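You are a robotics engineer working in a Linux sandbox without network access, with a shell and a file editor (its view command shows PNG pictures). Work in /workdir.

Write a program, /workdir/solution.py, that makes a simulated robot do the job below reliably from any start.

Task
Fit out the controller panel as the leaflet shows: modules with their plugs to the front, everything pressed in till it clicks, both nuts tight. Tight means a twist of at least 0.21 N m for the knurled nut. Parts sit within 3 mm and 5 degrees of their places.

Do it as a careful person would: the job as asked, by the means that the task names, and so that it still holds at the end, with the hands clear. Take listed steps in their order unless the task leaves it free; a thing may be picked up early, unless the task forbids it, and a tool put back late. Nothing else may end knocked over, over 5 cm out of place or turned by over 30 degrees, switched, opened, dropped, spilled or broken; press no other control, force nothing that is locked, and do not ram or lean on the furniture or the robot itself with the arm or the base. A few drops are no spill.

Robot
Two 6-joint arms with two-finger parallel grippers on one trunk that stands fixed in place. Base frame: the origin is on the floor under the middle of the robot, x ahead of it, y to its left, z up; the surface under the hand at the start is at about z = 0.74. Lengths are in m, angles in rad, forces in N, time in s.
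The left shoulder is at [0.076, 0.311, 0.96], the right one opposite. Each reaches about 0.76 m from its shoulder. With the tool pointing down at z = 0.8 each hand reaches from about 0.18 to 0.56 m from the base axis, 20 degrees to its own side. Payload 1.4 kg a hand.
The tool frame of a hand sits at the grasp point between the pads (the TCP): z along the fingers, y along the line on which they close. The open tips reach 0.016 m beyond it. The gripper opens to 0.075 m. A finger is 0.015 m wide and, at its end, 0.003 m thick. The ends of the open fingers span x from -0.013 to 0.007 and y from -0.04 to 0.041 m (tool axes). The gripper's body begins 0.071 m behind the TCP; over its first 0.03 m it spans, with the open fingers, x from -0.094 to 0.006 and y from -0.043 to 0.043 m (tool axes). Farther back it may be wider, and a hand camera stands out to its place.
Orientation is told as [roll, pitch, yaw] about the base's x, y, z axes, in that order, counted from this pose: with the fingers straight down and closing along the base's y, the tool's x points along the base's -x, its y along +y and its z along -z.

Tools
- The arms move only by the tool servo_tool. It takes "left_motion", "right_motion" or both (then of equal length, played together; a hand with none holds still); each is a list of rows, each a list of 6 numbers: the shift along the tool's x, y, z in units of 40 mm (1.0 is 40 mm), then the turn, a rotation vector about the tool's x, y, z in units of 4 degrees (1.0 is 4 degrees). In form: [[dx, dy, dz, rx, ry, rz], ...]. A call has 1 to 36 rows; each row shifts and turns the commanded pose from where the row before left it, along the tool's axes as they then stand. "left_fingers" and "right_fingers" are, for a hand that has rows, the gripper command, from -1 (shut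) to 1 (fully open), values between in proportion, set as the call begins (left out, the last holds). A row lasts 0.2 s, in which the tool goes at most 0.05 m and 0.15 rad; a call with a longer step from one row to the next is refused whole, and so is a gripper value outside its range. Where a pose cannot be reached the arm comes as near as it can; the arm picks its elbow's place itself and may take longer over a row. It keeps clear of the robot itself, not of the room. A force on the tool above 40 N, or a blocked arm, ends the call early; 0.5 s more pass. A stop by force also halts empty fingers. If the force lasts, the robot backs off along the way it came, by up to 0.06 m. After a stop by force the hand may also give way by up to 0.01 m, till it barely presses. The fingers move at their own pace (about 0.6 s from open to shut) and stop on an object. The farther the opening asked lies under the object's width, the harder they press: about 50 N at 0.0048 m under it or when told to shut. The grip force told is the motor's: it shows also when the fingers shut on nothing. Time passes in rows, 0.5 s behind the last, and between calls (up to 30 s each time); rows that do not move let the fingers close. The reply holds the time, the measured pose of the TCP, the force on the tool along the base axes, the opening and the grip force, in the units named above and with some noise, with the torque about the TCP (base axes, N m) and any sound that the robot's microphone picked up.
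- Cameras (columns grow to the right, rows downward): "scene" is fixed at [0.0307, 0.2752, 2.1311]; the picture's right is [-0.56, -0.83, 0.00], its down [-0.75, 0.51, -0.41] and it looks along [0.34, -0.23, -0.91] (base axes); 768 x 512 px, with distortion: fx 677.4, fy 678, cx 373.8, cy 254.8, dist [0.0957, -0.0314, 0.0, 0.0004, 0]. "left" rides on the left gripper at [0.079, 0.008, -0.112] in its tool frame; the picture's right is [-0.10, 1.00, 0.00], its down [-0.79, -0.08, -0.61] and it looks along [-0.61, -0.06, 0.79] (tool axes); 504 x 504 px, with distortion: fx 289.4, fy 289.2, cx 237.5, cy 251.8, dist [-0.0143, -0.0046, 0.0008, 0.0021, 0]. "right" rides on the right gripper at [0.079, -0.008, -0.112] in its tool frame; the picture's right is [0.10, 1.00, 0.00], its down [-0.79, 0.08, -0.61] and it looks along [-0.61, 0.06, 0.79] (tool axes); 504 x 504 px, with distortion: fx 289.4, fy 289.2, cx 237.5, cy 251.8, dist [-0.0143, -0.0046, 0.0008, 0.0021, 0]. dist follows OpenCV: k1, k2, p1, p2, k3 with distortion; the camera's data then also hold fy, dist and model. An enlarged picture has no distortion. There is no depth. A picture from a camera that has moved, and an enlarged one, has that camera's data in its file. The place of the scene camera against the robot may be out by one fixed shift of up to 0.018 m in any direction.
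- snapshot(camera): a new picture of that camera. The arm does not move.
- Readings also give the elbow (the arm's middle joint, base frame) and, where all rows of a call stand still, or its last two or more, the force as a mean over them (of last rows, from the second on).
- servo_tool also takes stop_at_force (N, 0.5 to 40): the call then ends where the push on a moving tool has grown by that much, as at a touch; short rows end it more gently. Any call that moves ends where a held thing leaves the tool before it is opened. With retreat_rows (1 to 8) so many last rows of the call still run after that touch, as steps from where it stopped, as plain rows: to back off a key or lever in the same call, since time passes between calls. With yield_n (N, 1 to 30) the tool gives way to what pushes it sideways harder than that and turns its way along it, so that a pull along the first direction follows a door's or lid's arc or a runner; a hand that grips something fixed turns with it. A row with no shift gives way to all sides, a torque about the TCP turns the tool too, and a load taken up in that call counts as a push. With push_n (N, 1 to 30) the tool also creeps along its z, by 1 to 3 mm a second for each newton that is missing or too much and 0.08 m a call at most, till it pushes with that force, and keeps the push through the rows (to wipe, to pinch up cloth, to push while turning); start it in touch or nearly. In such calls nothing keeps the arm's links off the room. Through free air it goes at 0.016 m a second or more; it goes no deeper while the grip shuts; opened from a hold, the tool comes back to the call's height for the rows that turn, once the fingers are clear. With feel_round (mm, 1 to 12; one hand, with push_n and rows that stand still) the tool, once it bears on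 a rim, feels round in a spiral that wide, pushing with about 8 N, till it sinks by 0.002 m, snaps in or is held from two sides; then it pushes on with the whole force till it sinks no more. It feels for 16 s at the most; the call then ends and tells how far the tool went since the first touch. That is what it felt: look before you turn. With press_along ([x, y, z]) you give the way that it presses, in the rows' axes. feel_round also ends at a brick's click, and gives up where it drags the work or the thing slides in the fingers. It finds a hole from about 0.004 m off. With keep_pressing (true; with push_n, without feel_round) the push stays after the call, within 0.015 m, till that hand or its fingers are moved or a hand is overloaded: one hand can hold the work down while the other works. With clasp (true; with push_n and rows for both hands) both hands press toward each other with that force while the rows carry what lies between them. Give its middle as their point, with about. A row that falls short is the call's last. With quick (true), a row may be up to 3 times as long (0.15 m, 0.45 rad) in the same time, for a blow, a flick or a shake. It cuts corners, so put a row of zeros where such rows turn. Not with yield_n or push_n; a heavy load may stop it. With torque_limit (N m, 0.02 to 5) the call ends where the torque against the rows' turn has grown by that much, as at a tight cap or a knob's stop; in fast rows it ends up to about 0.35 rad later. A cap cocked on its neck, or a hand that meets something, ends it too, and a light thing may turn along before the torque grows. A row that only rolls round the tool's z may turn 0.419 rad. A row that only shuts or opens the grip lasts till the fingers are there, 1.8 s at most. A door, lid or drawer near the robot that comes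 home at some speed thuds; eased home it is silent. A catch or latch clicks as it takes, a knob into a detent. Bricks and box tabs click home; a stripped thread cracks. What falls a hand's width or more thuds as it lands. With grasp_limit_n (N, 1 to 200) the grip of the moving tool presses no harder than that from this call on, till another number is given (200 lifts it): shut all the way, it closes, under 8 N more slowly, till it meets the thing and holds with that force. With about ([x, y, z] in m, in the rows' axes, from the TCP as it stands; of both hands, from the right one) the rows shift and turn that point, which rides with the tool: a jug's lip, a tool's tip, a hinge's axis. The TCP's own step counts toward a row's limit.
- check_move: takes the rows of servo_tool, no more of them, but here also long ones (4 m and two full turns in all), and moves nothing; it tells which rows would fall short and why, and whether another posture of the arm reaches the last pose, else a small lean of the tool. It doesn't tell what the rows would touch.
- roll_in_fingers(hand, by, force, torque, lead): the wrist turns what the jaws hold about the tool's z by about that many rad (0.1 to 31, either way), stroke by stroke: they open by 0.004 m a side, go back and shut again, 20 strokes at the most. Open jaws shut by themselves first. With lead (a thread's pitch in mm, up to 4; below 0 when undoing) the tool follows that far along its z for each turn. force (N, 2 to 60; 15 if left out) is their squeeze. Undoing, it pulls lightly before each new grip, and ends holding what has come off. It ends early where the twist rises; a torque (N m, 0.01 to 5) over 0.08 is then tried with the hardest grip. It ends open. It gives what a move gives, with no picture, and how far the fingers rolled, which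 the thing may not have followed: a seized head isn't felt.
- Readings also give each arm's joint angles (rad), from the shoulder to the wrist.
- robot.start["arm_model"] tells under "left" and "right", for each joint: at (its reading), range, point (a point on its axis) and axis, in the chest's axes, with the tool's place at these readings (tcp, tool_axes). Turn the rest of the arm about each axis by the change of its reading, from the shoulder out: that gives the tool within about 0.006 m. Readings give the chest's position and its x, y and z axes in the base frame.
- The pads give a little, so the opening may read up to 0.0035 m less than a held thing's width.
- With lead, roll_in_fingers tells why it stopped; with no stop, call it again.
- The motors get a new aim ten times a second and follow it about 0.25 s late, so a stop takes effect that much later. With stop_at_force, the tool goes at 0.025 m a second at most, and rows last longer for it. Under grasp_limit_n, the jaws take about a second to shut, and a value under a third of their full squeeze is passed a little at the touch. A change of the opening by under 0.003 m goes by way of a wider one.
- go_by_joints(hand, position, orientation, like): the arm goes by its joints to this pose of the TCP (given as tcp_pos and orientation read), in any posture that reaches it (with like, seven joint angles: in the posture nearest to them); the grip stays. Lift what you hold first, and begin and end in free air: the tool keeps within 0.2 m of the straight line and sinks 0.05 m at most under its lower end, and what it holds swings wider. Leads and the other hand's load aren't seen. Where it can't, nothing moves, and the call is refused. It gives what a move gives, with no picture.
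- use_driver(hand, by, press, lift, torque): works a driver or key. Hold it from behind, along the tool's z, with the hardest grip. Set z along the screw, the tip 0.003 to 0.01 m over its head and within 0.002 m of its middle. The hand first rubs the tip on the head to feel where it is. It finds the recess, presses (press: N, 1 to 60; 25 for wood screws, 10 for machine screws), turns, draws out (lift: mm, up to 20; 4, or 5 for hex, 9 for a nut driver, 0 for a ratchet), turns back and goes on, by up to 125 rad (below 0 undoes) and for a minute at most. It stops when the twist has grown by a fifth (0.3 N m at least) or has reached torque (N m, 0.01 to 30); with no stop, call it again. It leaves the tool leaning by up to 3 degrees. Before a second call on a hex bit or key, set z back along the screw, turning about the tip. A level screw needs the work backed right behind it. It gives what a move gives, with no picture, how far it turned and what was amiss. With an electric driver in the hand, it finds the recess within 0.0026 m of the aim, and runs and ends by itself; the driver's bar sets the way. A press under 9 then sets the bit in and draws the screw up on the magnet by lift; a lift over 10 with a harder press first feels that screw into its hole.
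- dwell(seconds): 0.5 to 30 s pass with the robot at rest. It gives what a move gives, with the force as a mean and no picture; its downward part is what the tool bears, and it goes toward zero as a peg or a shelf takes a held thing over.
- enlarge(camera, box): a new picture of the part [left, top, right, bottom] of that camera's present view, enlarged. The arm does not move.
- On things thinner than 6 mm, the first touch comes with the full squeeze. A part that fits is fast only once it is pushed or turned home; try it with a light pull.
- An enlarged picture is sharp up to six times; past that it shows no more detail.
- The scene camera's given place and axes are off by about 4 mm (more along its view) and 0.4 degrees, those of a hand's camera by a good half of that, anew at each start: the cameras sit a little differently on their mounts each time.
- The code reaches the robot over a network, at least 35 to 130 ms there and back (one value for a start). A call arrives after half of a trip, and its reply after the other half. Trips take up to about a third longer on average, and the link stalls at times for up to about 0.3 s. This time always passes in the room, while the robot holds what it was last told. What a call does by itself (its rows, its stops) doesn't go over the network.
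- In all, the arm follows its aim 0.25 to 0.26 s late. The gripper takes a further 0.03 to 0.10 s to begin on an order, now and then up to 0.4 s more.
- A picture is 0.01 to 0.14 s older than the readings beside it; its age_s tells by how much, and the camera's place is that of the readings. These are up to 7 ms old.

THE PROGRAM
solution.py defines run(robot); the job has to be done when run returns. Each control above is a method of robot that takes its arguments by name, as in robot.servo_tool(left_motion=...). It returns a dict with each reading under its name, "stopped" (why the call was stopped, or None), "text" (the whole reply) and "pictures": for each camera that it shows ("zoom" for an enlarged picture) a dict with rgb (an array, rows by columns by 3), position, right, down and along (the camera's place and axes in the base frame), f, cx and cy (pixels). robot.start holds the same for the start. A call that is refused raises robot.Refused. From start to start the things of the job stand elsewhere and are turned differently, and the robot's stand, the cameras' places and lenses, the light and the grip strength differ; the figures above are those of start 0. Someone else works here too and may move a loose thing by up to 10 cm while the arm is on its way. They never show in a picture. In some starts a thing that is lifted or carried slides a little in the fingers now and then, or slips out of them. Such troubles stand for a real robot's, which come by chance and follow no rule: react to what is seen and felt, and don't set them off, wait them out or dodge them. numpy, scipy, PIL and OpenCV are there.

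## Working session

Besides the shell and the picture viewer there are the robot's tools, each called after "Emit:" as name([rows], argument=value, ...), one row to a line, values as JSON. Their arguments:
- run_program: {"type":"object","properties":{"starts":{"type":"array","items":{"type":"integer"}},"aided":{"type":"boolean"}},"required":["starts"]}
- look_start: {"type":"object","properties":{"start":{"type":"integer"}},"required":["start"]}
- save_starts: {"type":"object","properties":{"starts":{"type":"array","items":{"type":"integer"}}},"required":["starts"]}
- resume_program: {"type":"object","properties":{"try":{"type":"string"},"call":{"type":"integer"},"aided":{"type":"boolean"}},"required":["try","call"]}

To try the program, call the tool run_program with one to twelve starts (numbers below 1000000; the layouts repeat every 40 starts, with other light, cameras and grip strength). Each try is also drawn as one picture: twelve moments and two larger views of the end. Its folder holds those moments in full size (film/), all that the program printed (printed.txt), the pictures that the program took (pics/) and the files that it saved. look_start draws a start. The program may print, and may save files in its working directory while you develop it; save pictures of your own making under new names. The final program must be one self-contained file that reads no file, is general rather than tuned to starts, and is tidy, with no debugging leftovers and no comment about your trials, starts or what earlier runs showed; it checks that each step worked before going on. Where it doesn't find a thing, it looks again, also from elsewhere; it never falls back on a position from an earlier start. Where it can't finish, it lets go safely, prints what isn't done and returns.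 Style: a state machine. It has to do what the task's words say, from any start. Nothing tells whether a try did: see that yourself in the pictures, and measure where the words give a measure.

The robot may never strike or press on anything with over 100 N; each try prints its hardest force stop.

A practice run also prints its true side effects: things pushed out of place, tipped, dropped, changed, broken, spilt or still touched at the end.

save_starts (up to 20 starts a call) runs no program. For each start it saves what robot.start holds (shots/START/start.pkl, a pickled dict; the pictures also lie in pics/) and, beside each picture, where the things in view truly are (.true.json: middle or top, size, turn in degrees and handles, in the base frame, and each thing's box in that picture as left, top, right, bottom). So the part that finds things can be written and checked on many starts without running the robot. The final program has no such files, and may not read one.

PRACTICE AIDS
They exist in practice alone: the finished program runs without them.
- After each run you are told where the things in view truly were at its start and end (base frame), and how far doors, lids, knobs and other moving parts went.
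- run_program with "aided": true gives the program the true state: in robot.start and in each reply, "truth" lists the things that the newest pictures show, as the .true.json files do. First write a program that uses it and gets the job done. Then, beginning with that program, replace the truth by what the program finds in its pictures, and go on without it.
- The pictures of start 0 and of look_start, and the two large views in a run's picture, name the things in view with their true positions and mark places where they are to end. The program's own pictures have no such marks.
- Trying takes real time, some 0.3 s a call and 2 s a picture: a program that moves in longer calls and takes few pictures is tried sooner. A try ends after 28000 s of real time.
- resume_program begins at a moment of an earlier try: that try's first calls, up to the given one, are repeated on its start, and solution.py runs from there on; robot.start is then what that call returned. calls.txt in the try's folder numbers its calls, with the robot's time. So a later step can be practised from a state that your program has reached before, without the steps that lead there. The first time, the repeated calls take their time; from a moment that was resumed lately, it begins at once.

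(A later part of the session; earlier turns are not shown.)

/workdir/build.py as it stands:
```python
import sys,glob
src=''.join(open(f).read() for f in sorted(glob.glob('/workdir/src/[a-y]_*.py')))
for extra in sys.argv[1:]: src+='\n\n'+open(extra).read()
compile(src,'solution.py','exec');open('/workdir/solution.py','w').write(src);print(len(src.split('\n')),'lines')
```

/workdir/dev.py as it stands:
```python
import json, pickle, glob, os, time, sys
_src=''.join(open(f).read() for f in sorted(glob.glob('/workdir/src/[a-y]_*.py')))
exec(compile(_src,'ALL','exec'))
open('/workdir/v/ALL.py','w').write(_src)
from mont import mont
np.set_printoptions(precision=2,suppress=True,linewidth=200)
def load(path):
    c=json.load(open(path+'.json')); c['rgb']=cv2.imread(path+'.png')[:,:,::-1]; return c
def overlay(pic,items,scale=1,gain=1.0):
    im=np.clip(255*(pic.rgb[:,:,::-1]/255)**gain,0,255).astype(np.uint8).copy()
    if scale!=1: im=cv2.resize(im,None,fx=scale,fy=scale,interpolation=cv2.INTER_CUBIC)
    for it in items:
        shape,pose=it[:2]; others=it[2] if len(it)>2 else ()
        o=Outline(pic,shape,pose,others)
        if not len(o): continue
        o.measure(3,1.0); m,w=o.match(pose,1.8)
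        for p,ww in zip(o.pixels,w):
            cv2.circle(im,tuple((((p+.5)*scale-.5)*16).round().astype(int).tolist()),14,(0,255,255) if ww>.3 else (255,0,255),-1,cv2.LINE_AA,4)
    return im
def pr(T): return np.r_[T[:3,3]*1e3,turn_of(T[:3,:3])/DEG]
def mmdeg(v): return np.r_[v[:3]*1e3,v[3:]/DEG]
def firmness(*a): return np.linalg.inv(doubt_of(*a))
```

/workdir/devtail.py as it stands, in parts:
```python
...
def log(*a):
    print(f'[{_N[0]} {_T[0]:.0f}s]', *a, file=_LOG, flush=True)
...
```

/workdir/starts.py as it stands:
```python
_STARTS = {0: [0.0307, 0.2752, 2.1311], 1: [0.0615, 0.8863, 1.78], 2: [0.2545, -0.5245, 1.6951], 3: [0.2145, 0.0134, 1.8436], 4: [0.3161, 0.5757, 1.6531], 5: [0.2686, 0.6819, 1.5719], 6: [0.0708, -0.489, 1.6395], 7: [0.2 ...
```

```bash
cd /workdir; grep -v "fit#\|search" /tmp/fake/log.txt | cut -c1-170 | grep -n "bar\|nut" | head -40; grep -A1 "== plan" /tmp/fake/log.txt | grep -v "==\|--" | cut -c1-120 | tail -32
```

```text
330:[449 575s] == plan steel bar
332:[449 575s] == find steel bar
333:[460 579s]     steel bar [ 663. -260.  744.  -23.  -23.   90.]
334:[460 579s] == tour steel bar
335:[460 579s]     steel bar [ 663. -260.  744.  -23.  -23.   90.]
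336:[460 579s] == choose steel bar
337:[460 579s] == plan steel bar
339:[460 579s] == find steel bar
340:[470 579s]     steel bar [ 663. -260.  744.  -23.  -23.   90.]
341:[470 579s] == tour steel bar
342:[470 579s]     steel bar [ 663. -260.  744.  -23.  -23.   90.]
343:[470 579s] == choose steel bar
344:[470 579s] == plan steel bar
346:[470 579s] == find steel bar
347:[480 579s]     steel bar [ 663. -260.  744.  -23.  -23.   90.]
348:[480 579s] == tour steel bar
349:[480 579s]     steel bar [ 663. -260.  744.  -23.  -23.   90.]
350:[480 579s] == choose steel bar
351:[480 579s] == plan steel bar
353:[480 579s] == find steel bar
354:[490 579s]     steel bar [ 663. -260.  744.  -23.  -23.   90.]
355:[490 579s] == tour steel bar
356:[490 579s]     steel bar [ 663. -260.  744.  -23.  -23.   90.]
357:[490 579s] == choose steel bar
358:[490 579s] == plan steel bar
360:[490 579s] == find steel bar
361:[500 579s]     steel bar [ 663. -260.  744.  -23.  -23.   90.]
362:[500 579s] == tour steel bar
363:[500 579s]     steel bar [ 663. -260.  744.  -23.  -23.   90.]
364:[500 579s] == choose steel bar
365:[500 579s] == plan steel bar
367:[500 579s] == find steel bar
368:[510 579s]     steel bar [ 663. -260.  744.  -23.  -23.   90.]
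369:[510 579s] == tour steel bar
370:[510 579s]     steel bar [ 663. -260.  744.  -23.  -23.   90.]
371:[510 579s] == choose steel bar
372:[510 579s] == plan steel bar
374:[510 579s] == find steel bar
375:[520 579s]     steel bar [ 663. -260.  744.  -23.  -23.   90.]
376:[520 579s] == tour steel bar
[60 96s]     left lean 35 from 17 to -0 tip [ 0.  0. 44.] skew 0 seat dz 0 cost 0.4
[81 120s]     left lean 55 from 0 to -0 tip [ 6.  0. 47.] skew 20 seat dz 6 cost 6.8
[102 144s]     left lean 45 from -7 to -0 tip [ 1.  0. 50.] skew 0 seat dz 6 cost 3.9
[123 169s]     left lean 50 from 15 to -0 tip [ 5.  0. 44.] skew 0 seat dz 6 cost 4.2
[140 198s]     right lean 45 from -60 to -0 tip [ 1.  0. 50.] skew 0 seat dz 6 cost 3.9
[162 228s]     left lean 55 from -13 to -0 tip [ 6.  0. 47.] skew 0 seat dz 6 cost 4.9
[183 253s]     left lean 35 from -1 to -0 tip [-1.  0.  8.] skew 0 seat dz 0 cost 0.8
[204 278s]     left lean 35 from -1 to -0 tip [-1.  0.  8.] skew 0 seat dz 0 cost 0.8
[226 306s]     right lean 50 from 47 to -0 tip [2. 0. 8.] skew 0 seat dz 0 cost 0.9
[248 338s]     left lean 45 from -0 to -0 tip [1. 0. 8.] skew 0 seat dz 0 cost 1.0
[269 363s]     left lean 50 from 1 to -0 tip [2. 0. 8.] skew 0 seat dz 0 cost 1.1
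[290 387s]     left lean 35 from -68 to -90 tip [-0. -0. 20.] skew 0 seat dz 0 cost 0.6
[311 412s]     left lean 25 from -110 to -90 tip [-0. -3. 20.] skew 0 seat dz 0 cost 0.3
[343 442s]     left lean 25 from -110 to -90 tip [-0. -3. 20.] skew 0 seat dz 0 cost 0.3
[365 475s]     right lean 40 from 96 to 90 tip [ 0.  2. 20.] skew 0 seat dz 0 cost 0.7
[386 503s]     right lean 20 from 0 to -0 tip [-4.  0. 15.] skew 0 seat dz 0 cost 0.0
[407 528s]     right lean 20 from 1 to -0 tip [-4.  0. 15.] skew 0 seat dz 0 cost 0.2
[428 552s]     right lean 20 from 0 to -0 tip [-4.  0. 15.] skew 0 seat dz 0 cost 0.2
[449 575s]     NONE
[460 579s]     NONE
[470 579s]     NONE
[480 579s]     NONE
[490 579s]     NONE
[500 579s]     NONE
[510 579s]     NONE
[520 579s]     NONE
[532 581s]     right lean 55 from -24 to 90 tip [ 2. -1.  1.] skew 0 seat dz 16 cost 3.1
[630 730s]     right lean 55 from 13 to 65 tip [3. 1. 1.] skew 0 seat dz 16 cost 1.1
```

```bash
cd /workdir; cat > plan.py <<'E'
_M = list(range(10)); _R = list(range(10, 17)); _B = [17, 18, 19]
_PLAN = {0: _M, 1: _M, 3: _R, 5: _R, 6: _B, 10: _B, 2: _B, 7: _B}
E
sed -i 's/^_LIMIT = \[[0-9]*\]/_LIMIT = [650]/' devtail.py; python build.py starts.py plan.py devtail.py
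```

```text
2151 lines
```

Emit:
run_program(starts=[0,1,3,5,6,10,2,7])

```text
start 0: the program ran to its end; ended at 472 s after 307 calls; force stops 0; side effects: none; picture: runs/010_start0/film.png
truly, at the start (base frame, m): hold-down bar middle [0.667, -0.255, 0.754], turned -88.0 degrees; power module middle [0.552, 0.254, 0.772], turned -73.0 degrees; processor module middle [0.749, 0.301, 0.772], turned -110.0 degrees; safety module middle [0.672, 0.421, 0.772], turned -97.0 degrees; input module middle [0.653, 0.296, 0.772], turned -75.0 degrees; output module middle [0.612, 0.355, 0.772], turned -103.0 degrees; terminal plug middle [0.48, 0.363, 0.754], turned -90.0 degrees; terminal plug middle [0.48, 0.287, 0.754], turned -90.0 degrees; terminal plug middle [0.48, 0.401, 0.754], turned -90.0 degrees; terminal plug middle [0.48, 0.325, 0.754], turned -90.0 degrees; terminal plug middle [0.48, 0.249, 0.754], turned -90.0 degrees; plug-in relay middle [0.459, -0.154, 0.76], turned -67.0 degrees; plug-in relay middle [0.382, -0.127, 0.76], turned -108.0 degrees; plug-in relay middle [0.455, -0.246, 0.76], turned -84.0 degrees; plug-in relay middle [0.4, -0.228, 0.76], turned -112.0 degrees; blade fuse middle [0.565, -0.225, 0.759], turned -90.0 degrees
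truly, at the end (base frame, m): hold-down bar middle [0.667, -0.255, 0.754], turned -88.0 degrees; power module middle [0.617, 0.092, 0.779], turned -89.0 degrees; processor module middle [0.625, 0.036, 0.771], turned -68.0 degrees; safety module middle [0.602, -0.038, 0.771], turned -124.0 degrees; input module middle [0.565, 0.035, 0.789], turned 82.0 degrees; output module middle [0.609, -0.023, 0.817], turned -93.0 degrees; terminal plug middle [0.605, 0.092, 0.816], turned -91.0 degrees; terminal plug middle [0.48, 0.287, 0.754], turned -90.0 degrees; terminal plug middle [0.48, 0.401, 0.754], turned -90.0 degrees; terminal plug middle [0.48, 0.325, 0.754], turned -90.0 degrees; terminal plug middle [0.48, 0.249, 0.754], turned -90.0 degrees; plug-in relay middle [0.459, -0.154, 0.76], turned -67.0 degrees; plug-in relay middle [0.382, -0.127, 0.76], turned -108.0 degrees; plug-in relay middle [0.455, -0.246, 0.76], turned -84.0 degrees; plug-in relay middle [0.4, -0.228, 0.76], turned -112.0 degrees; blade fuse middle [0.565, -0.225, 0.759], turned -90.0 degrees
gave up on white module
gave up on yellow module
gave up on blue module
gave up on red module
The panel is fitted out.

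start 1: the program ran to its end; ended at 372 s after 262 calls; force stops 0; side effects: none; picture: runs/010_start1/film.png
truly, at the start (base frame, m): hold-down bar middle [0.671, -0.246, 0.751], turned -128.0 degrees; power module middle [0.563, 0.234, 0.772], turned -113.0 degrees; processor module middle [0.645, 0.38, 0.772], turned -77.0 degrees; safety module middle [0.564, 0.386, 0.772], turned -81.0 degrees; input module middle [0.665, 0.291, 0.772], turned -71.0 degrees; output module middle [0.672, 0.228, 0.772], turned -113.0 degrees; terminal plug middle [0.48, 0.363, 0.754], turned -90.0 degrees; terminal plug middle [0.48, 0.401, 0.754], turned -90.0 degrees; terminal plug middle [0.48, 0.325, 0.754], turned -90.0 degrees; plug-in relay middle [0.458, -0.147, 0.76], turned -67.0 degrees; plug-in relay middle [0.361, -0.141, 0.76], turned -77.0 degrees; plug-in relay middle [0.43, -0.321, 0.76], turned -114.0 degrees; plug-in relay middle [0.508, -0.332, 0.76], turned -48.0 degrees; blade fuse middle [0.565, -0.225, 0.759], turned -90.0 degrees; blade fuse middle [0.565, -0.263, 0.759], turned -90.0 degrees; blade fuse middle [0.565, -0.187, 0.759], turned -90.0 degrees
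truly, at the end (base frame, m): hold-down bar middle [0.671, -0.246, 0.751], turned -128.0 degrees; power module middle [0.617, 0.092, 0.779], turned -90.0 degrees; processor module middle [0.617, 0.061, 0.779], turned -90.0 degrees; safety module middle [0.617, 0.03, 0.779], turned -91.0 degrees; input module middle [0.617, -0.001, 0.779], turned -90.0 degrees; output module middle [0.617, -0.032, 0.779], turned -90.0 degrees; terminal plug middle [0.605, 0.092, 0.816], turned -91.0 degrees; terminal plug middle [0.605, 0.061, 0.816], turned -91.0 degrees; terminal plug middle [0.604, 0.03, 0.816], turned -90.0 degrees; terminal plug middle [0.605, -0.001, 0.816], turned -90.0 degrees; terminal plug middle [0.605, -0.033, 0.816], turned -90.0 degrees; plug-in relay middle [0.458, -0.147, 0.76], turned -67.0 degrees; plug-in relay middle [0.361, -0.141, 0.76], turned -77.0 degrees; plug-in relay middle [0.43, -0.321, 0.76], turned -114.0 degrees; plug-in relay middle [0.508, -0.332, 0.76], turned -48.0 degrees; blade fuse middle [0.565, -0.225, 0.759], turned -90.0 degrees
The panel is fitted out.

start 3: the program ran to its end; ended at 251 s after 170 calls; force stops 0; side effects: none; picture: runs/010_start3/film.png
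truly, at the start (base frame, m): hold-down bar middle [0.678, -0.272, 0.754], turned -79.0 degrees; power module middle [0.587, 0.26, 0.772], turned -81.0 degrees; processor module middle [0.763, 0.285, 0.772], turned -108.0 degrees; safety module middle [0.645, 0.348, 0.772], turned -90.0 degrees; input module middle [0.679, 0.294, 0.772], turned -73.0 degrees; output module middle [0.558, 0.344, 0.772], turned -89.0 degrees; terminal plug middle [0.48, 0.363, 0.754], turned -90.0 degrees; terminal plug middle [0.48, 0.287, 0.754], turned -90.0 degrees; terminal plug middle [0.48, 0.401, 0.754], turned -90.0 degrees; terminal plug middle [0.48, 0.325, 0.754], turned -90.0 degrees; terminal plug middle [0.48, 0.249, 0.754], turned -90.0 degrees; plug-in relay middle [0.447, -0.119, 0.76], turned -132.0 degrees; plug-in relay middle [0.414, -0.23, 0.76], turned -100.0 degrees; plug-in relay middle [0.493, -0.257, 0.76], turned -119.0 degrees; plug-in relay middle [0.491, -0.367, 0.76], turned -49.0 degrees; blade fuse middle [0.565, -0.225, 0.759], turned -90.0 degrees
truly, at the end (base frame, m): hold-down bar middle [0.678, -0.272, 0.754], turned -79.0 degrees; power module middle [0.587, 0.26, 0.772], turned -81.0 degrees; processor module middle [0.763, 0.285, 0.772], turned -108.0 degrees; safety module middle [0.645, 0.348, 0.772], turned -90.0 degrees; input module middle [0.679, 0.294, 0.772], turned -73.0 degrees; output module middle [0.558, 0.344, 0.772], turned -89.0 degrees; terminal plug middle [0.48, 0.363, 0.754], turned -90.0 degrees; terminal plug middle [0.48, 0.287, 0.754], turned -90.0 degrees; terminal plug middle [0.48, 0.401, 0.754], turned -90.0 degrees; terminal plug middle [0.48, 0.325, 0.754], turned -90.0 degrees; terminal plug middle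 [0.48, 0.249, 0.754], turned -90.0 degrees; plug-in relay middle [0.527, 0.126, 0.774], turned -90.0 degrees; plug-in relay middle [0.527, 0.097, 0.775], turned -90.0 degrees; plug-in relay middle [0.527, 0.036, 0.775], turned -91.0 degrees; plug-in relay middle [0.527, 0.067, 0.775], turned 90.0 degrees; blade fuse middle [0.527, -0.042, 0.767], turned -90.0 degrees
The panel is fitted out.

start 5: the program ran to its end; ended at 517 s after 319 calls; force stops 0; side effects: none; picture: runs/010_start5/film.png
truly, at the start (base frame, m): hold-down bar middle [0.667, -0.255, 0.754], turned -87.0 degrees; power module middle [0.557, 0.247, 0.772], turned -106.0 degrees; processor module middle [0.659, 0.318, 0.772], turned -86.0 degrees; safety module middle [0.579, 0.42, 0.772], turned -51.0 degrees; input module middle [0.648, 0.234, 0.772], turned -93.0 degrees; output module middle [0.563, 0.31, 0.772], turned -98.0 degrees; terminal plug middle [0.48, 0.363, 0.754], turned -90.0 degrees; terminal plug middle [0.48, 0.287, 0.754], turned -90.0 degrees; terminal plug middle [0.48, 0.401, 0.754], turned -90.0 degrees; terminal plug middle [0.48, 0.325, 0.754], turned -90.0 degrees; terminal plug middle [0.48, 0.249, 0.754], turned -90.0 degrees; plug-in relay middle [0.455, -0.176, 0.76], turned -74.0 degrees; plug-in relay middle [0.418, -0.13, 0.76], turned -104.0 degrees; plug-in relay middle [0.44, -0.264, 0.76], turned -86.0 degrees; plug-in relay middle [0.393, -0.215, 0.76], turned -89.0 degrees; blade fuse middle [0.565, -0.225, 0.759], turned -90.0 degrees
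truly, at the end (base frame, m): hold-down bar middle [0.667, -0.255, 0.754], turned -87.0 degrees; power module middle [0.557, 0.247, 0.772], turned -106.0 degrees; processor module middle [0.659, 0.318, 0.772], turned -86.0 degrees; safety module middle [0.579, 0.42, 0.772], turned -51.0 degrees; input module middle [0.648, 0.234, 0.772], turned -93.0 degrees; output module middle [0.563, 0.31, 0.772], turned -98.0 degrees; terminal plug middle [0.48, 0.363, 0.754], turned -90.0 degrees; terminal plug middle [0.48, 0.287, 0.754], turned -90.0 degrees; terminal plug middle [0.48, 0.401, 0.754], turned -90.0 degrees; terminal plug middle [0.48, 0.325, 0.754], turned -90.0 degrees; terminal plug middle [0.48, 0.249, 0.754], turned -90.0 degrees; plug-in relay middle [0.527, 0.126, 0.774], turned -90.0 degrees; plug-in relay middle [0.527, 0.095, 0.775], turned -89.0 degrees; plug-in relay middle [0.527, 0.036, 0.774], turned -90.0 degrees; plug-in relay middle [0.527, 0.066, 0.774], turned 90.0 degrees; blade fuse middle [0.527, -0.042, 0.767], turned -90.0 degrees
gave up on orange relay
The panel is fitted out.

start 6: the program ran to its end; ended at 204 s after 113 calls; force stops 0; side effects: none; picture: runs/010_start6/film.png
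truly, at the start (base frame, m): hold-down bar middle [0.643, -0.232, 0.754], turned -91.0 degrees; power module middle [0.559, 0.252, 0.772], turned -83.0 degrees; processor module middle [0.68, 0.372, 0.772], turned -87.0 degrees; safety module middle [0.574, 0.392, 0.772], turned -82.0 degrees; input module middle [0.687, 0.291, 0.772], turned -82.0 degrees; output module middle [0.586, 0.326, 0.772], turned -79.0 degrees; terminal plug middle [0.48, 0.363, 0.754], turned -90.0 degrees; terminal plug middle [0.48, 0.287, 0.754], turned -90.0 degrees; terminal plug middle [0.48, 0.401, 0.754], turned -90.0 degrees; terminal plug middle [0.48, 0.325, 0.754], turned -90.0 degrees; terminal plug middle [0.48, 0.249, 0.754], turned -90.0 degrees; plug-in relay middle [0.367, -0.109, 0.76], turned -88.0 degrees; plug-in relay middle [0.517, -0.166, 0.76], turned -79.0 degrees; plug-in relay middle [0.479, -0.241, 0.76], turned -89.0 degrees; plug-in relay middle [0.473, -0.347, 0.76], turned -92.0 degrees; blade fuse middle [0.565, -0.225, 0.759], turned -90.0 degrees
truly, at the end (base frame, m): hold-down bar middle [0.527, 0.081, 0.798], turned -89.0 degrees; power module middle [0.559, 0.252, 0.772], turned -83.0 degrees; processor module middle [0.68, 0.372, 0.772], turned -87.0 degrees; safety module middle [0.574, 0.392, 0.772], turned -82.0 degrees; input module middle [0.687, 0.291, 0.772], turned -82.0 degrees; output module middle [0.586, 0.326, 0.772], turned -79.0 degrees; terminal plug middle [0.48, 0.363, 0.754], turned -90.0 degrees; terminal plug middle [0.48, 0.287, 0.754], turned -90.0 degrees; terminal plug middle [0.48, 0.401, 0.754], turned -90.0 degrees; terminal plug middle [0.48, 0.325, 0.754], turned -90.0 degrees; terminal plug middle [0.48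, 0.249, 0.754], turned -90.0 degrees; plug-in relay middle [0.367, -0.109, 0.76], turned -88.0 degrees; plug-in relay middle [0.517, -0.166, 0.76], turned -79.0 degrees; plug-in relay middle [0.479, -0.241, 0.76], turned -89.0 degrees; plug-in relay middle [0.473, -0.347, 0.76], turned -92.0 degrees; blade fuse middle [0.565, -0.225, 0.759], turned -90.0 degrees
gave up on brass nut
gave up on brass nut
The panel is fitted out.

start 10: the program ran to its end; ended at 217 s after 153 calls; force stops 0; side effects: none; picture: runs/010_start10/film.png
truly, at the start (base frame, m): hold-down bar middle [0.697, -0.254, 0.749], turned -83.0 degrees; power module middle [0.55, 0.241, 0.772], turned -108.0 degrees; processor module middle [0.69, 0.374, 0.772], turned -77.0 degrees; safety module middle [0.564, 0.387, 0.772], turned -82.0 degrees; input module middle [0.69, 0.257, 0.772], turned -69.0 degrees; output module middle [0.539, 0.323, 0.772], turned -111.0 degrees; terminal plug middle [0.48, 0.363, 0.754], turned -90.0 degrees; terminal plug middle [0.48, 0.287, 0.754], turned -90.0 degrees; terminal plug middle [0.48, 0.401, 0.754], turned -90.0 degrees; terminal plug middle [0.48, 0.325, 0.754], turned -90.0 degrees; terminal plug middle [0.48, 0.249, 0.754], turned -90.0 degrees; plug-in relay middle [0.427, -0.157, 0.76], turned -90.0 degrees; plug-in relay middle [0.387, -0.112, 0.76], turned -77.0 degrees; plug-in relay middle [0.413, -0.295, 0.76], turned -79.0 degrees; plug-in relay middle [0.46, -0.331, 0.76], turned -96.0 degrees; blade fuse middle [0.565, -0.225, 0.759], turned -90.0 degrees
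truly, at the end (base frame, m): hold-down bar middle [0.697, -0.254, 0.749], turned -83.0 degrees; power module middle [0.55, 0.241, 0.772], turned -108.0 degrees; processor module middle [0.69, 0.374, 0.772], turned -77.0 degrees; safety module middle [0.564, 0.387, 0.772], turned -82.0 degrees; input module middle [0.69, 0.257, 0.772], turned -69.0 degrees; output module middle [0.539, 0.323, 0.772], turned -111.0 degrees; terminal plug middle [0.48, 0.363, 0.754], turned -90.0 degrees; terminal plug middle [0.48, 0.287, 0.754], turned -90.0 degrees; terminal plug middle [0.48, 0.401, 0.754], turned -90.0 degrees; terminal plug middle [0.48, 0.325, 0.754], turned -90.0 degrees; terminal plug middle [0.48, 0.249, 0.754], turned -90.0 degrees; plug-in relay middle [0.427, -0.157, 0.76], turned -90.0 degrees; plug-in relay middle [0.387, -0.112, 0.76], turned -77.0 degrees; plug-in relay middle [0.413, -0.295, 0.76], turned -79.0 degrees; plug-in relay middle [0.46, -0.331, 0.76], turned -96.0 degrees; blade fuse middle [0.565, -0.225, 0.759], turned -90.0 degrees
gave up on steel bar
gave up on brass nut
gave up on brass nut
The panel is fitted out.

start 2: the program ran to its end; ended at 623 s after 304 calls; force stops 0; side effects: none; picture: runs/010_start2/film.png
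truly, at the start (base frame, m): hold-down bar middle [0.669, -0.234, 0.754], turned -87.0 degrees; power module middle [0.577, 0.242, 0.772], turned -72.0 degrees; processor module middle [0.744, 0.321, 0.772], turned -55.0 degrees; safety module middle [0.582, 0.425, 0.772], turned -124.0 degrees; input module middle [0.653, 0.306, 0.772], turned -99.0 degrees; output module middle [0.566, 0.333, 0.772], turned -100.0 degrees; terminal plug middle [0.48, 0.363, 0.754], turned -90.0 degrees; terminal plug middle [0.48, 0.287, 0.754], turned -90.0 degrees; terminal plug middle [0.48, 0.401, 0.754], turned -90.0 degrees; terminal plug middle [0.48, 0.325, 0.754], turned -90.0 degrees; terminal plug middle [0.48, 0.249, 0.754], turned -90.0 degrees; plug-in relay middle [0.386, -0.144, 0.76], turned -97.0 degrees; plug-in relay middle [0.498, -0.247, 0.76], turned -85.0 degrees; plug-in relay middle [0.486, -0.295, 0.76], turned -64.0 degrees; plug-in relay middle [0.371, -0.24, 0.76], turned -54.0 degrees; blade fuse middle [0.565, -0.225, 0.759], turned -90.0 degrees
truly, at the end (base frame, m): hold-down bar middle [0.527, 0.08, 0.798], turned -91.0 degrees; power module middle [0.577, 0.242, 0.772], turned -72.0 degrees; processor module middle [0.744, 0.321, 0.772], turned -55.0 degrees; safety module middle [0.582, 0.425, 0.772], turned -124.0 degrees; input module middle [0.653, 0.306, 0.772], turned -99.0 degrees; output module middle [0.566, 0.333, 0.772], turned -100.0 degrees; terminal plug middle [0.48, 0.363, 0.754], turned -90.0 degrees; terminal plug middle [0.48, 0.287, 0.754], turned -90.0 degrees; terminal plug middle [0.48, 0.401, 0.754], turned -90.0 degrees; terminal plug middle [0.48, 0.325, 0.754], turned -90.0 degrees; terminal plug middle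 [0.48, 0.249, 0.754], turned -90.0 degrees; plug-in relay middle [0.386, -0.144, 0.76], turned -97.0 degrees; plug-in relay middle [0.498, -0.247, 0.76], turned -85.0 degrees; plug-in relay middle [0.486, -0.295, 0.76], turned -64.0 degrees; plug-in relay middle [0.371, -0.24, 0.76], turned -54.0 degrees; blade fuse middle [0.565, -0.225, 0.759], turned -90.0 degrees
gave up on brass nut
gave up on brass nut
The panel is fitted out.

start 7: the program ran to its end; ended at 437 s after 213 calls; force stops 0; side effects: none; picture: runs/010_start7/film.png
truly, at the start (base frame, m): hold-down bar middle [0.673, -0.257, 0.754], turned -88.0 degrees; power module middle [0.582, 0.238, 0.772], turned -63.0 degrees; processor module middle [0.758, 0.283, 0.772], turned -84.0 degrees; safety module middle [0.623, 0.405, 0.772], turned -83.0 degrees; input module middle [0.746, 0.211, 0.772], turned -113.0 degrees; output module middle [0.567, 0.315, 0.772], turned -127.0 degrees; terminal plug middle [0.48, 0.363, 0.754], turned -90.0 degrees; terminal plug middle [0.48, 0.287, 0.754], turned -90.0 degrees; terminal plug middle [0.48, 0.401, 0.754], turned -90.0 degrees; terminal plug middle [0.48, 0.325, 0.754], turned -90.0 degrees; terminal plug middle [0.48, 0.249, 0.754], turned -90.0 degrees; plug-in relay middle [0.445, -0.084, 0.76], turned -104.0 degrees; plug-in relay middle [0.485, -0.171, 0.76], turned -117.0 degrees; plug-in relay middle [0.465, -0.25, 0.76], turned -111.0 degrees; plug-in relay middle [0.382, -0.241, 0.76], turned -100.0 degrees; blade fuse middle [0.565, -0.225, 0.759], turned -90.0 degrees
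truly, at the end (base frame, m): hold-down bar middle [0.527, 0.081, 0.798], turned -90.0 degrees; power module middle [0.582, 0.238, 0.772], turned -63.0 degrees; processor module middle [0.758, 0.283, 0.772], turned -84.0 degrees; safety module middle [0.623, 0.405, 0.772], turned -83.0 degrees; input module middle [0.746, 0.211, 0.772], turned -113.0 degrees; output module middle [0.567, 0.315, 0.772], turned -127.0 degrees; terminal plug middle [0.48, 0.363, 0.754], turned -90.0 degrees; terminal plug middle [0.48, 0.287, 0.754], turned -90.0 degrees; terminal plug middle [0.48, 0.401, 0.754], turned -90.0 degrees; terminal plug middle [0.48, 0.325, 0.754], turned -90.0 degrees; terminal plug middle [0.48, 0.249, 0.754], turned -90.0 degrees; plug-in relay middle [0.445, -0.084, 0.76], turned -104.0 degrees; plug-in relay middle [0.485, -0.171, 0.76], turned -117.0 degrees; plug-in relay middle [0.465, -0.25, 0.76], turned -111.0 degrees; plug-in relay middle [0.382, -0.241, 0.76], turned -100.0 degrees; blade fuse middle [0.565, -0.225, 0.759], turned -90.0 degrees
gave up on brass nut
gave up on brass nut
The panel is fitted out.
```

```bash
cd /workdir; cat > lg.sh <<'E'
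#!/bin/bash
# lg.sh RUN [from] [to] : log without fits
grep -v "fit#\|   search" runs/$1/log.txt | sed -n "${2:-1},${3:-9999}p" | cut -c1-${4:-190} | sed 's/  */ /g'
E
chmod +x lg.sh; ./lg.sh 010_start0 1 110
```

```text
[0 0s] == survey 
[12 6s] panel [564. 26. 740. 0. 0. -0.] | plug rack [472. 322. 740. -0. -0. 180.] | fuse rack [ 555. -226. 740. -0. -0. -0.] | rest [ 650. -239. 740. -0. -0. 180.] |
[12 6s] cpu 12s
[12 6s] == calibrate 
[29 43s] == tour 
[29 43s] 
[29 43s] == choose 
[29 43s] == plan grey module
[30 48s] left lean 40 from 17 to -0 tip [ 2. 0. 44.] skew 0 seat dz 0 cost 0.5
[30 48s] == approach grey module
[32 52s] == pick grey module
[38 59s] opening 27.7 hold vs plan [ 2.8 -1.3 1.5 -1.3 -0.8 -0.3]
[38 59s] == carry grey module
[38 59s] left lean 39 to 0 tip [-1. 0. 43.] skew 0 seat dz 0 cost 0.0
[38 59s] == hover grey module
[42 64s] == land grey module
[44 67s] in place [-1. -3.3 10.5 -0. -0.2 -0.7]
[44 67s] miss [-1. -3.3 0.4 -0. -0.1 -0.7] F [ 1.4 -1.1 8.1]
[44 67s] == adjust grey module
[44 67s] == land grey module
[46 70s] in place [-0.3 -0. 8.1 0.1 0. 0.1]
[46 70s] miss [-0.2 -0. -1.9 0.1 -0. 0.1] F [ 2.6 -1.6 5.6]
[46 70s] == push grey module
[47 72s] >> servo_tool None heard: snap
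[47 72s] read [-2.3 4.3 -2.6 0.7 0.4 0.1] hardest 14.9
[47 72s] == let_go grey module
[50 77s] == check grey module
[51 77s] off seat [-0.2 0. 0.4 0.2 0.3 -0. ]
[51 77s] == fitted grey module
[51 77s] == choose grey module
[51 77s] == plan white module
[51 77s] left lean 60 from 0 to -0 tip [-1. 0. 47.] skew 20 seat dz 6 cost 8.2
[51 77s] == approach white module
[53 80s] == pick white module
[59 87s] opening 27.4 hold vs plan [ 4.3 -3.9 -6.5 0.2 -2.7 -9.1]
[59 87s] == carry white module
[59 87s] left lean 58 to 9 tip [-3. 3. 54.] skew 0 seat dz 6 cost 3.5
[59 87s] == hover white module
[63 94s] == land white module
[65 97s] in place [-0.6 -3.9 10.9 4. 0.2 -0.5]
[65 97s] miss [-0.6 -3.9 1. -0.4 0.2 -0.5] F [-3.1 1.4 5.8]
[65 97s] == adjust white module
[65 97s] == land white module
[67 100s] in place [ 0.2 -3.9 11.1 3.9 -0.3 -0.5]
[67 100s] miss [ 0.2 -3.9 1.1 -0.5 -0.3 -0.5] F [ 0.4 -1.8 5.4]
[67 100s] == adjust white module
[67 100s] == land white module
[69 103s] in place [-1.8 -3.8 10.8 3.9 0.4 -0.5]
[69 103s] miss [-1.5 -3.8 0.9 -0.5 0.2 -0.6] F [-3.2 0.7 5.3]
[69 103s] == adjust white module
[69 103s] == land white module
[71 107s] in place [-0.5 -4. 10.8 3.7 0.3 -0.5]
[71 107s] miss [ 0.1 -3.9 1. -0.7 0. -0.6] F [-6.2 2.1 6. ]
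[71 107s] == adjust white module
[71 107s] == land white module
[73 110s] in place [-0.1 -3.9 10.9 4.1 0.2 -0.2]
[73 110s] miss [ 0.3 -3.8 1. -0.3 -0.1 -0.3] F [-4.5 1. 5.4]
[73 110s] == adjust white module
[73 110s] == land white module
[75 113s] in place [-0.9 -3.9 11. 4. 0. -0.2]
[75 113s] miss [-0.7 -3.8 1. -0.4 -0.2 -0.2] F [-4.7 0.3 4.7]
[75 113s] == adjust white module
[75 113s] == land white module
[77 117s] in place [-0.3 -3.9 11. 3.8 0.1 -0.2]
[77 117s] miss [-0.1 -3.8 1. -0.6 -0. -0.3] F [-4. -2.1 5. ]
[77 117s] == adjust white module
[77 117s] == land white module
[79 120s] in place [ 1.5 -3.8 11. 3.8 -0.4 -0.3]
[79 120s] miss [ 1.7 -3.8 1. -0.7 -0.4 -0.3] F [-1.4 -2.4 5.7]
[79 120s] == adjust white module
[79 120s] == land white module
[81 124s] in place [-1.2 -3.6 10.9 4.3 0.2 -0.5]
[81 124s] miss [-1.1 -3.6 0.9 -0.1 0.2 -0.6] F [-2.1 -2.4 4.9]
[81 124s] == adjust white module
[81 124s] == back_off white module
[83 126s] == hover white module
[87 131s] == land white module
[89 134s] in place [ 0.2 -3.7 11.2 3.8 -0.5 -0.5]
[89 134s] miss [ 0.1 -3.8 1.1 -0.7 -0.4 -0.4] F [-1.6 0.5 5. ]
[89 134s] == adjust white module
[89 134s] == land white module
[91 138s] in place [-2.7 -3.6 11. 4.5 0.2 -0.5]
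[91 138s] miss [-2.7 -3.6 1. 0. 0.2 -0.5] F [-1.6 -0.4 4.9]
[91 138s] == adjust white module
[91 138s] == land white module
[93 142s] in place [-1.8 -3.8 10.9 4.1 0.3 -0.4]
[93 142s] miss [-1.6 -3.8 1.1 -0.3 0.2 -0.4] F [-3.3 -0.4 5.3]
[93 142s] == adjust white module
[93 142s] == land white module
[95 145s] in place [-0.9 -3.9 11. 3.9 0.2 -0.3]
[95 145s] miss [-0.6 -3.9 1.1 -0.6 0. -0.3] F [-4.7 -1. 5.5]
[95 145s] == adjust white module
[95 145s] == land white module
[97 148s] in place [-0.3 -3.7 11.1 4.1 0. -0.6]
[97 148s] miss [-0.3 -3.7 1.1 -0.4 -0.1 -0.6] F [ 0.2 -2.4 5.2]
[97 148s] == adjust white module
[97 148s] == land white module
[99 152s] in place [-0. -3.7 11.1 4. -0. -0.5]
[99 152s] miss [-0. -3.7 1.1 -0.5 -0.1 -0.4] F [-4.6 0.4 3.9]
[99 152s] == adjust white module
[99 152s] == land white module
[101 155s] in place [ 0.5 -3.7 11.2 3.9 -0.5 -0.4]
[101 155s] miss [ 0.5 -3.7 1.2 -0.6 -0.5 -0.4] F [-2.5 -1.9 5.1]
[101 155s] == adjust white module
[101 155s] == land white module
[103 158s] in place [-1.8 -3.6 10.9 4.2 0.3 -0.4]
[103 158s] miss [-1.7 -3.6 1. -0.4 0.3 -0.3] F [-2.3 -2.7 4.8]
[103 158s] == adjust white module
[103 158s] == land white module
[105 162s] in place [ 0.8 -3.5 10.9 4. -0. -0.4]
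```

```bash
cd /workdir; grep "^\[\(5[3-9]\|6[0-7]\) " runs/010_start0/log.txt | grep fit# | cut -c1-150 | sed 's/  */ /g'; ./lg.sh 010_start0 110 999 | grep -v "adjust\|== land\|in place" | head -90
```

```text
[53 80s] fit#21 white module 0.92/55 d [ 0.2 0.3 0.5 0.2 -0.1 0.1] prior [3.6 4.2 3.1 0.6 0.8 2.1] post [1.5 0.5 0.3 0.5 0.5 0.5] 0.0s
[55 82s] fit#22 white module 0.84/20 d [ 0.4 -0.5 0.2 -0. -0.2 -0. ] prior [2.5 2.9 1.3 0.5 0.5 0.7] post [2.4 2.1 0.2 0.5 0.5 0.7] 0.0s
[59 87s] fit#23 white module 0.93/60 d [ 1. 0.3 -0.6 -0.2 1.1 1. ] prior [3.6 2.2 3.6 2.3 3.6 5.1] post [0.8 0.8 0.7 0.4 2.6 3.2] 0.0s
[59 87s] fit#24 white module 0.93/59 d [ 1.2 -0.5 -0.6 0.1 1.1 3.9] prior [3.6 2.2 3.6 2.3 3.6 5.1] post [0.7 0.8 0.7 0.4 2.7 3.3] 0.0s
[59 87s] fit#25 white module 0.93/48 d [-0.1 -2.7 0. 0.6 -1.9 1. ] prior [3.6 2.2 3.6 2.3 3.6 5.1] post [3.5 0.1 0.8 0.5 2.7 0.9] 0.0s
[59 87s] fit#26 white module 0.94/43 d [ 1.1 -2.8 -7. 0.2 -2.7 5.7] prior [3.6 2.2 3.6 2.3 3.6 5.1] post [3.5 0.1 0.8 0.6 2.9 0.9] 0.2s
[59 87s] fit#27 white module 0.93/44 d [ 1.7 -3. -7. 0.3 -2.8 10.4] prior [3.6 2.2 3.6 2.3 3.6 5.1] post [3.5 0.1 0.8 0.6 2.9 0.9] 0.2s
[61 92s] fit#28 white module 0.94/60 d [-0.1 -0.5 6.6 -0.3 1.2 0.4] prior [2. 0.9 2. 1.2 2. 1.2] post [1.2 0.4 0.3 0.4 1.2 0.4] 0.1s
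[61 92s] fit#29 panel 0.96/289 d [-1.2 -1. -0.3 -0.2 0.2 0.1] prior [3. 3.9 3.2 0.6 0.5 0.6] post [0.2 0.1 0.1 0.1 0.1 0.1] 0.0s
[63 94s] fit#30 panel 0.95/464 d [ 0.5 1.3 -0.1 0. -0.4 0.2] prior [0.9 1.1 1.5 0.3 0.2 0.2] post [0.1 0.1 0.1 0. 0.1 0.1] 0.1s
[63 94s] fit#31 white module 0.89/103 d [ 0. 0.1 0.4 -0.1 0. -0.2] prior [1. 0.8 1. 1.2 1. 1.2] post [0.6 0.2 0.1 0.2 0.6 0.2] 0.0s
[65 97s] fit#32 panel 0.94/489 d [-1.2 -1.6 -1.1 0.3 0.3 -0.2] prior [2. 2. 2. 0.6 0.6 0.6] post [0.1 0.1 0.1 0. 0. 0.1] 0.1s
[65 97s] fit#33 white module 0.90/107 d [-0. 0.1 0. -0.1 0. 0.1] prior [1. 0.8 1. 1.2 1. 1.2] post [0.6 0.1 0.1 0.2 0.6 0.2] 0.0s
[67 100s] fit#34 panel 0.94/431 d [-1. -1.1 -0.9 0.3 0.2 -0.1] prior [2. 2. 2. 0.6 0.6 0.6] post [0.1 0.1 0.1 0. 0.1 0.1] 0.1s
[67 100s] fit#35 white module 0.91/108 d [ 0.1 -0. -0. 0.1 0. -0. ] prior [1. 0.8 1. 1.2 1. 1.2] post [0.5 0.1 0.1 0.2 0.6 0.2] 0.0s
[105 162s] miss [ 1.1 -3.4 0.9 -0.4 -0.1 -0.4] F [-4.2 -2.9 4.8]
[105 162s] == back_off white module
[107 164s] == hover white module
[113 172s] miss [-2.5 -3.5 1.1 -0.2 0.3 -0.6] F [-2.4 -0.2 6.6]
[115 175s] miss [-0.8 -3.7 1.3 -0.3 -0.1 -0.4] F [-2.6 -1.1 5.4]
[117 179s] miss [-0.2 -3.8 1.3 -0.6 -0.2 -0.1] F [-5.2 0.7 5.8]
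[119 182s] miss [-1.8 -3.6 1.1 -0.4 0.1 -0.5] F [-1.8 -1.2 5.7]
[121 186s] miss [ 0.3 -3.3 1.1 -0.3 -0.1 -0.2] F [-2.1 -1.9 6. ]
[123 189s] miss [-0.1 -3.4 1.2 -0.5 -0.1 -0.5] F [-1.1 -1.4 3.7]
[125 192s] miss [ 0.4 -3. 0.8 -0.4 0. -0.1] F [-0.5 -2.1 6.2]
[127 195s] miss [ 0.1 -3.3 1.1 -0.5 -0.1 -0.6] F [-0.4 -3.3 6.1]
[129 199s] miss [ 0.5 -2.8 0.6 -0.3 -0. -0.1] F [-2.7 -2.4 4.6]
[129 199s] == back_off white module
[131 202s] == hover white module
[137 209s] miss [ 4.5 -2.6 0.3 0.3 -0.8 -0.6] F [-0.1 -1.3 7.2]
[139 212s] miss [-5.2 -3.5 0.3 -0.8 0.9 -0.3] F [-7.6 2.5 10.2]
[141 216s] miss [-1.6 -3.5 0.5 -0.6 0.4 -0.4] F [-1.6 -1.9 8.2]
[141 216s] == finish white module
[141 216s] !!!! GIVING UP on white module
[143 219s] == choose white module
[143 219s] == plan yellow module
[143 219s] left lean 50 from -7 to -0 tip [ 5. 0. 44.] skew 0 seat dz 0 cost 0.8
[143 219s] == approach yellow module
[145 223s] == pick yellow module
[151 230s] opening 27.7 hold vs plan [ 1.9 0.4 1.8 0.6 1.4 -0.1]
[151 230s] == carry yellow module
[151 230s] left lean 51 to -0 tip [ 2. 0. 42.] skew 0 seat dz 0 cost 0.0
[151 230s] == hover yellow module
[157 240s] miss [-1.6 -3.5 0.5 -0.6 0.4 -0.4] F [-8.3 3.3 10.1]
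[157 240s] == back_off yellow module
[159 244s] == hover yellow module
[165 252s] miss [-1.6 -3.5 0.5 -0.6 0.4 -0.4] F [-3.9 -0.2 9.7]
[165 252s] == back_off yellow module
[167 256s] == hover yellow module
[173 264s] miss [-1.6 -3.5 0.5 -0.6 0.4 -0.4] F [-0.3 -0.6 10.4]
[173 264s] == back_off yellow module
[175 267s] == hover yellow module
[181 276s] miss [-1.6 -3.5 0.5 -0.6 0.4 -0.4] F [-1.7 0.4 9.7]
[181 276s] == back_off yellow module
[183 279s] == hover yellow module
[189 287s] miss [-1.6 -3.5 0.5 -0.6 0.4 -0.4] F [-0.2 -0.8 9.8]
[189 287s] == back_off yellow module
[191 291s] == hover yellow module
[197 299s] miss [-1.6 -3.5 0.5 -0.6 0.4 -0.4] F [-0.9 -0.9 10.1]
[197 299s] == back_off yellow module
[199 302s] == hover yellow module
[205 311s] miss [-1.6 -3.5 0.5 -0.6 0.4 -0.4] F [ 0.1 -1.3 12. ]
[205 311s] == back_off yellow module
[207 314s] == hover yellow module
[213 323s] miss [-1.6 -3.5 0.5 -0.6 0.4 -0.4] F [ 0.4 -2.8 11.3]
[213 323s] == back_off yellow module
[215 326s] == finish yellow module
[215 326s] !!!! GIVING UP on yellow module
[217 329s] == choose yellow module
[217 329s] == plan blue module
[217 329s] left lean 55 from 15 to -0 tip [ 7. 0. 44.] skew 0 seat dz 0 cost 0.9
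[217 329s] == approach blue module
[219 332s] == pick blue module
[225 339s] opening 27.7 hold vs plan [ 0.4 -1.1 1.5 -1. -0.6 0.2]
[225 339s] == carry blue module
[225 339s] left lean 54 to -0 tip [ 7. 0. 42.] skew 0 seat dz 0 cost 0.0
[225 339s] == hover blue module
[228 345s] == hover blue module
[231 350s] == hover blue module
[234 355s] == hover blue module
[237 360s] == hover blue module
[240 365s] == hover blue module
[243 369s] == hover blue module
[246 374s] == hover blue module
[249 379s] == finish blue module
[249 379s] !!!! GIVING UP on blue module
[251 382s] == choose blue module
[251 382s] == plan red module
[251 382s] left lean 60 from -13 to -0 tip [ 8. 0. 44.] skew 0 seat dz 0 cost 1.0
[251 382s] == approach red module
[253 386s] == pick red module
[259 393s] opening 27.7 hold vs plan [ 0.1 1.3 2.3 1.4 -0.4 -0.1]
[259 393s] == carry red module
[259 393s] left lean 60 to -0 tip [ 9. -0. 42.] skew 0 seat dz 0 cost 0.0
[259 393s] == hover red module
[262 400s] == hover red module
[265 405s] == hover red module
[268 410s] == hover red module
[271 415s] == hover red module
[274 420s] == hover red module
[277 425s] == hover red module
[280 430s] == hover red module
[283 435s] == finish red module
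[283 435s] !!!! GIVING UP on red module
[285 438s] == choose red module
```

```bash
cd /workdir; python ov.py 010_start0 21 22 23 26 28 29 32 33
```

```text
(no output)
```

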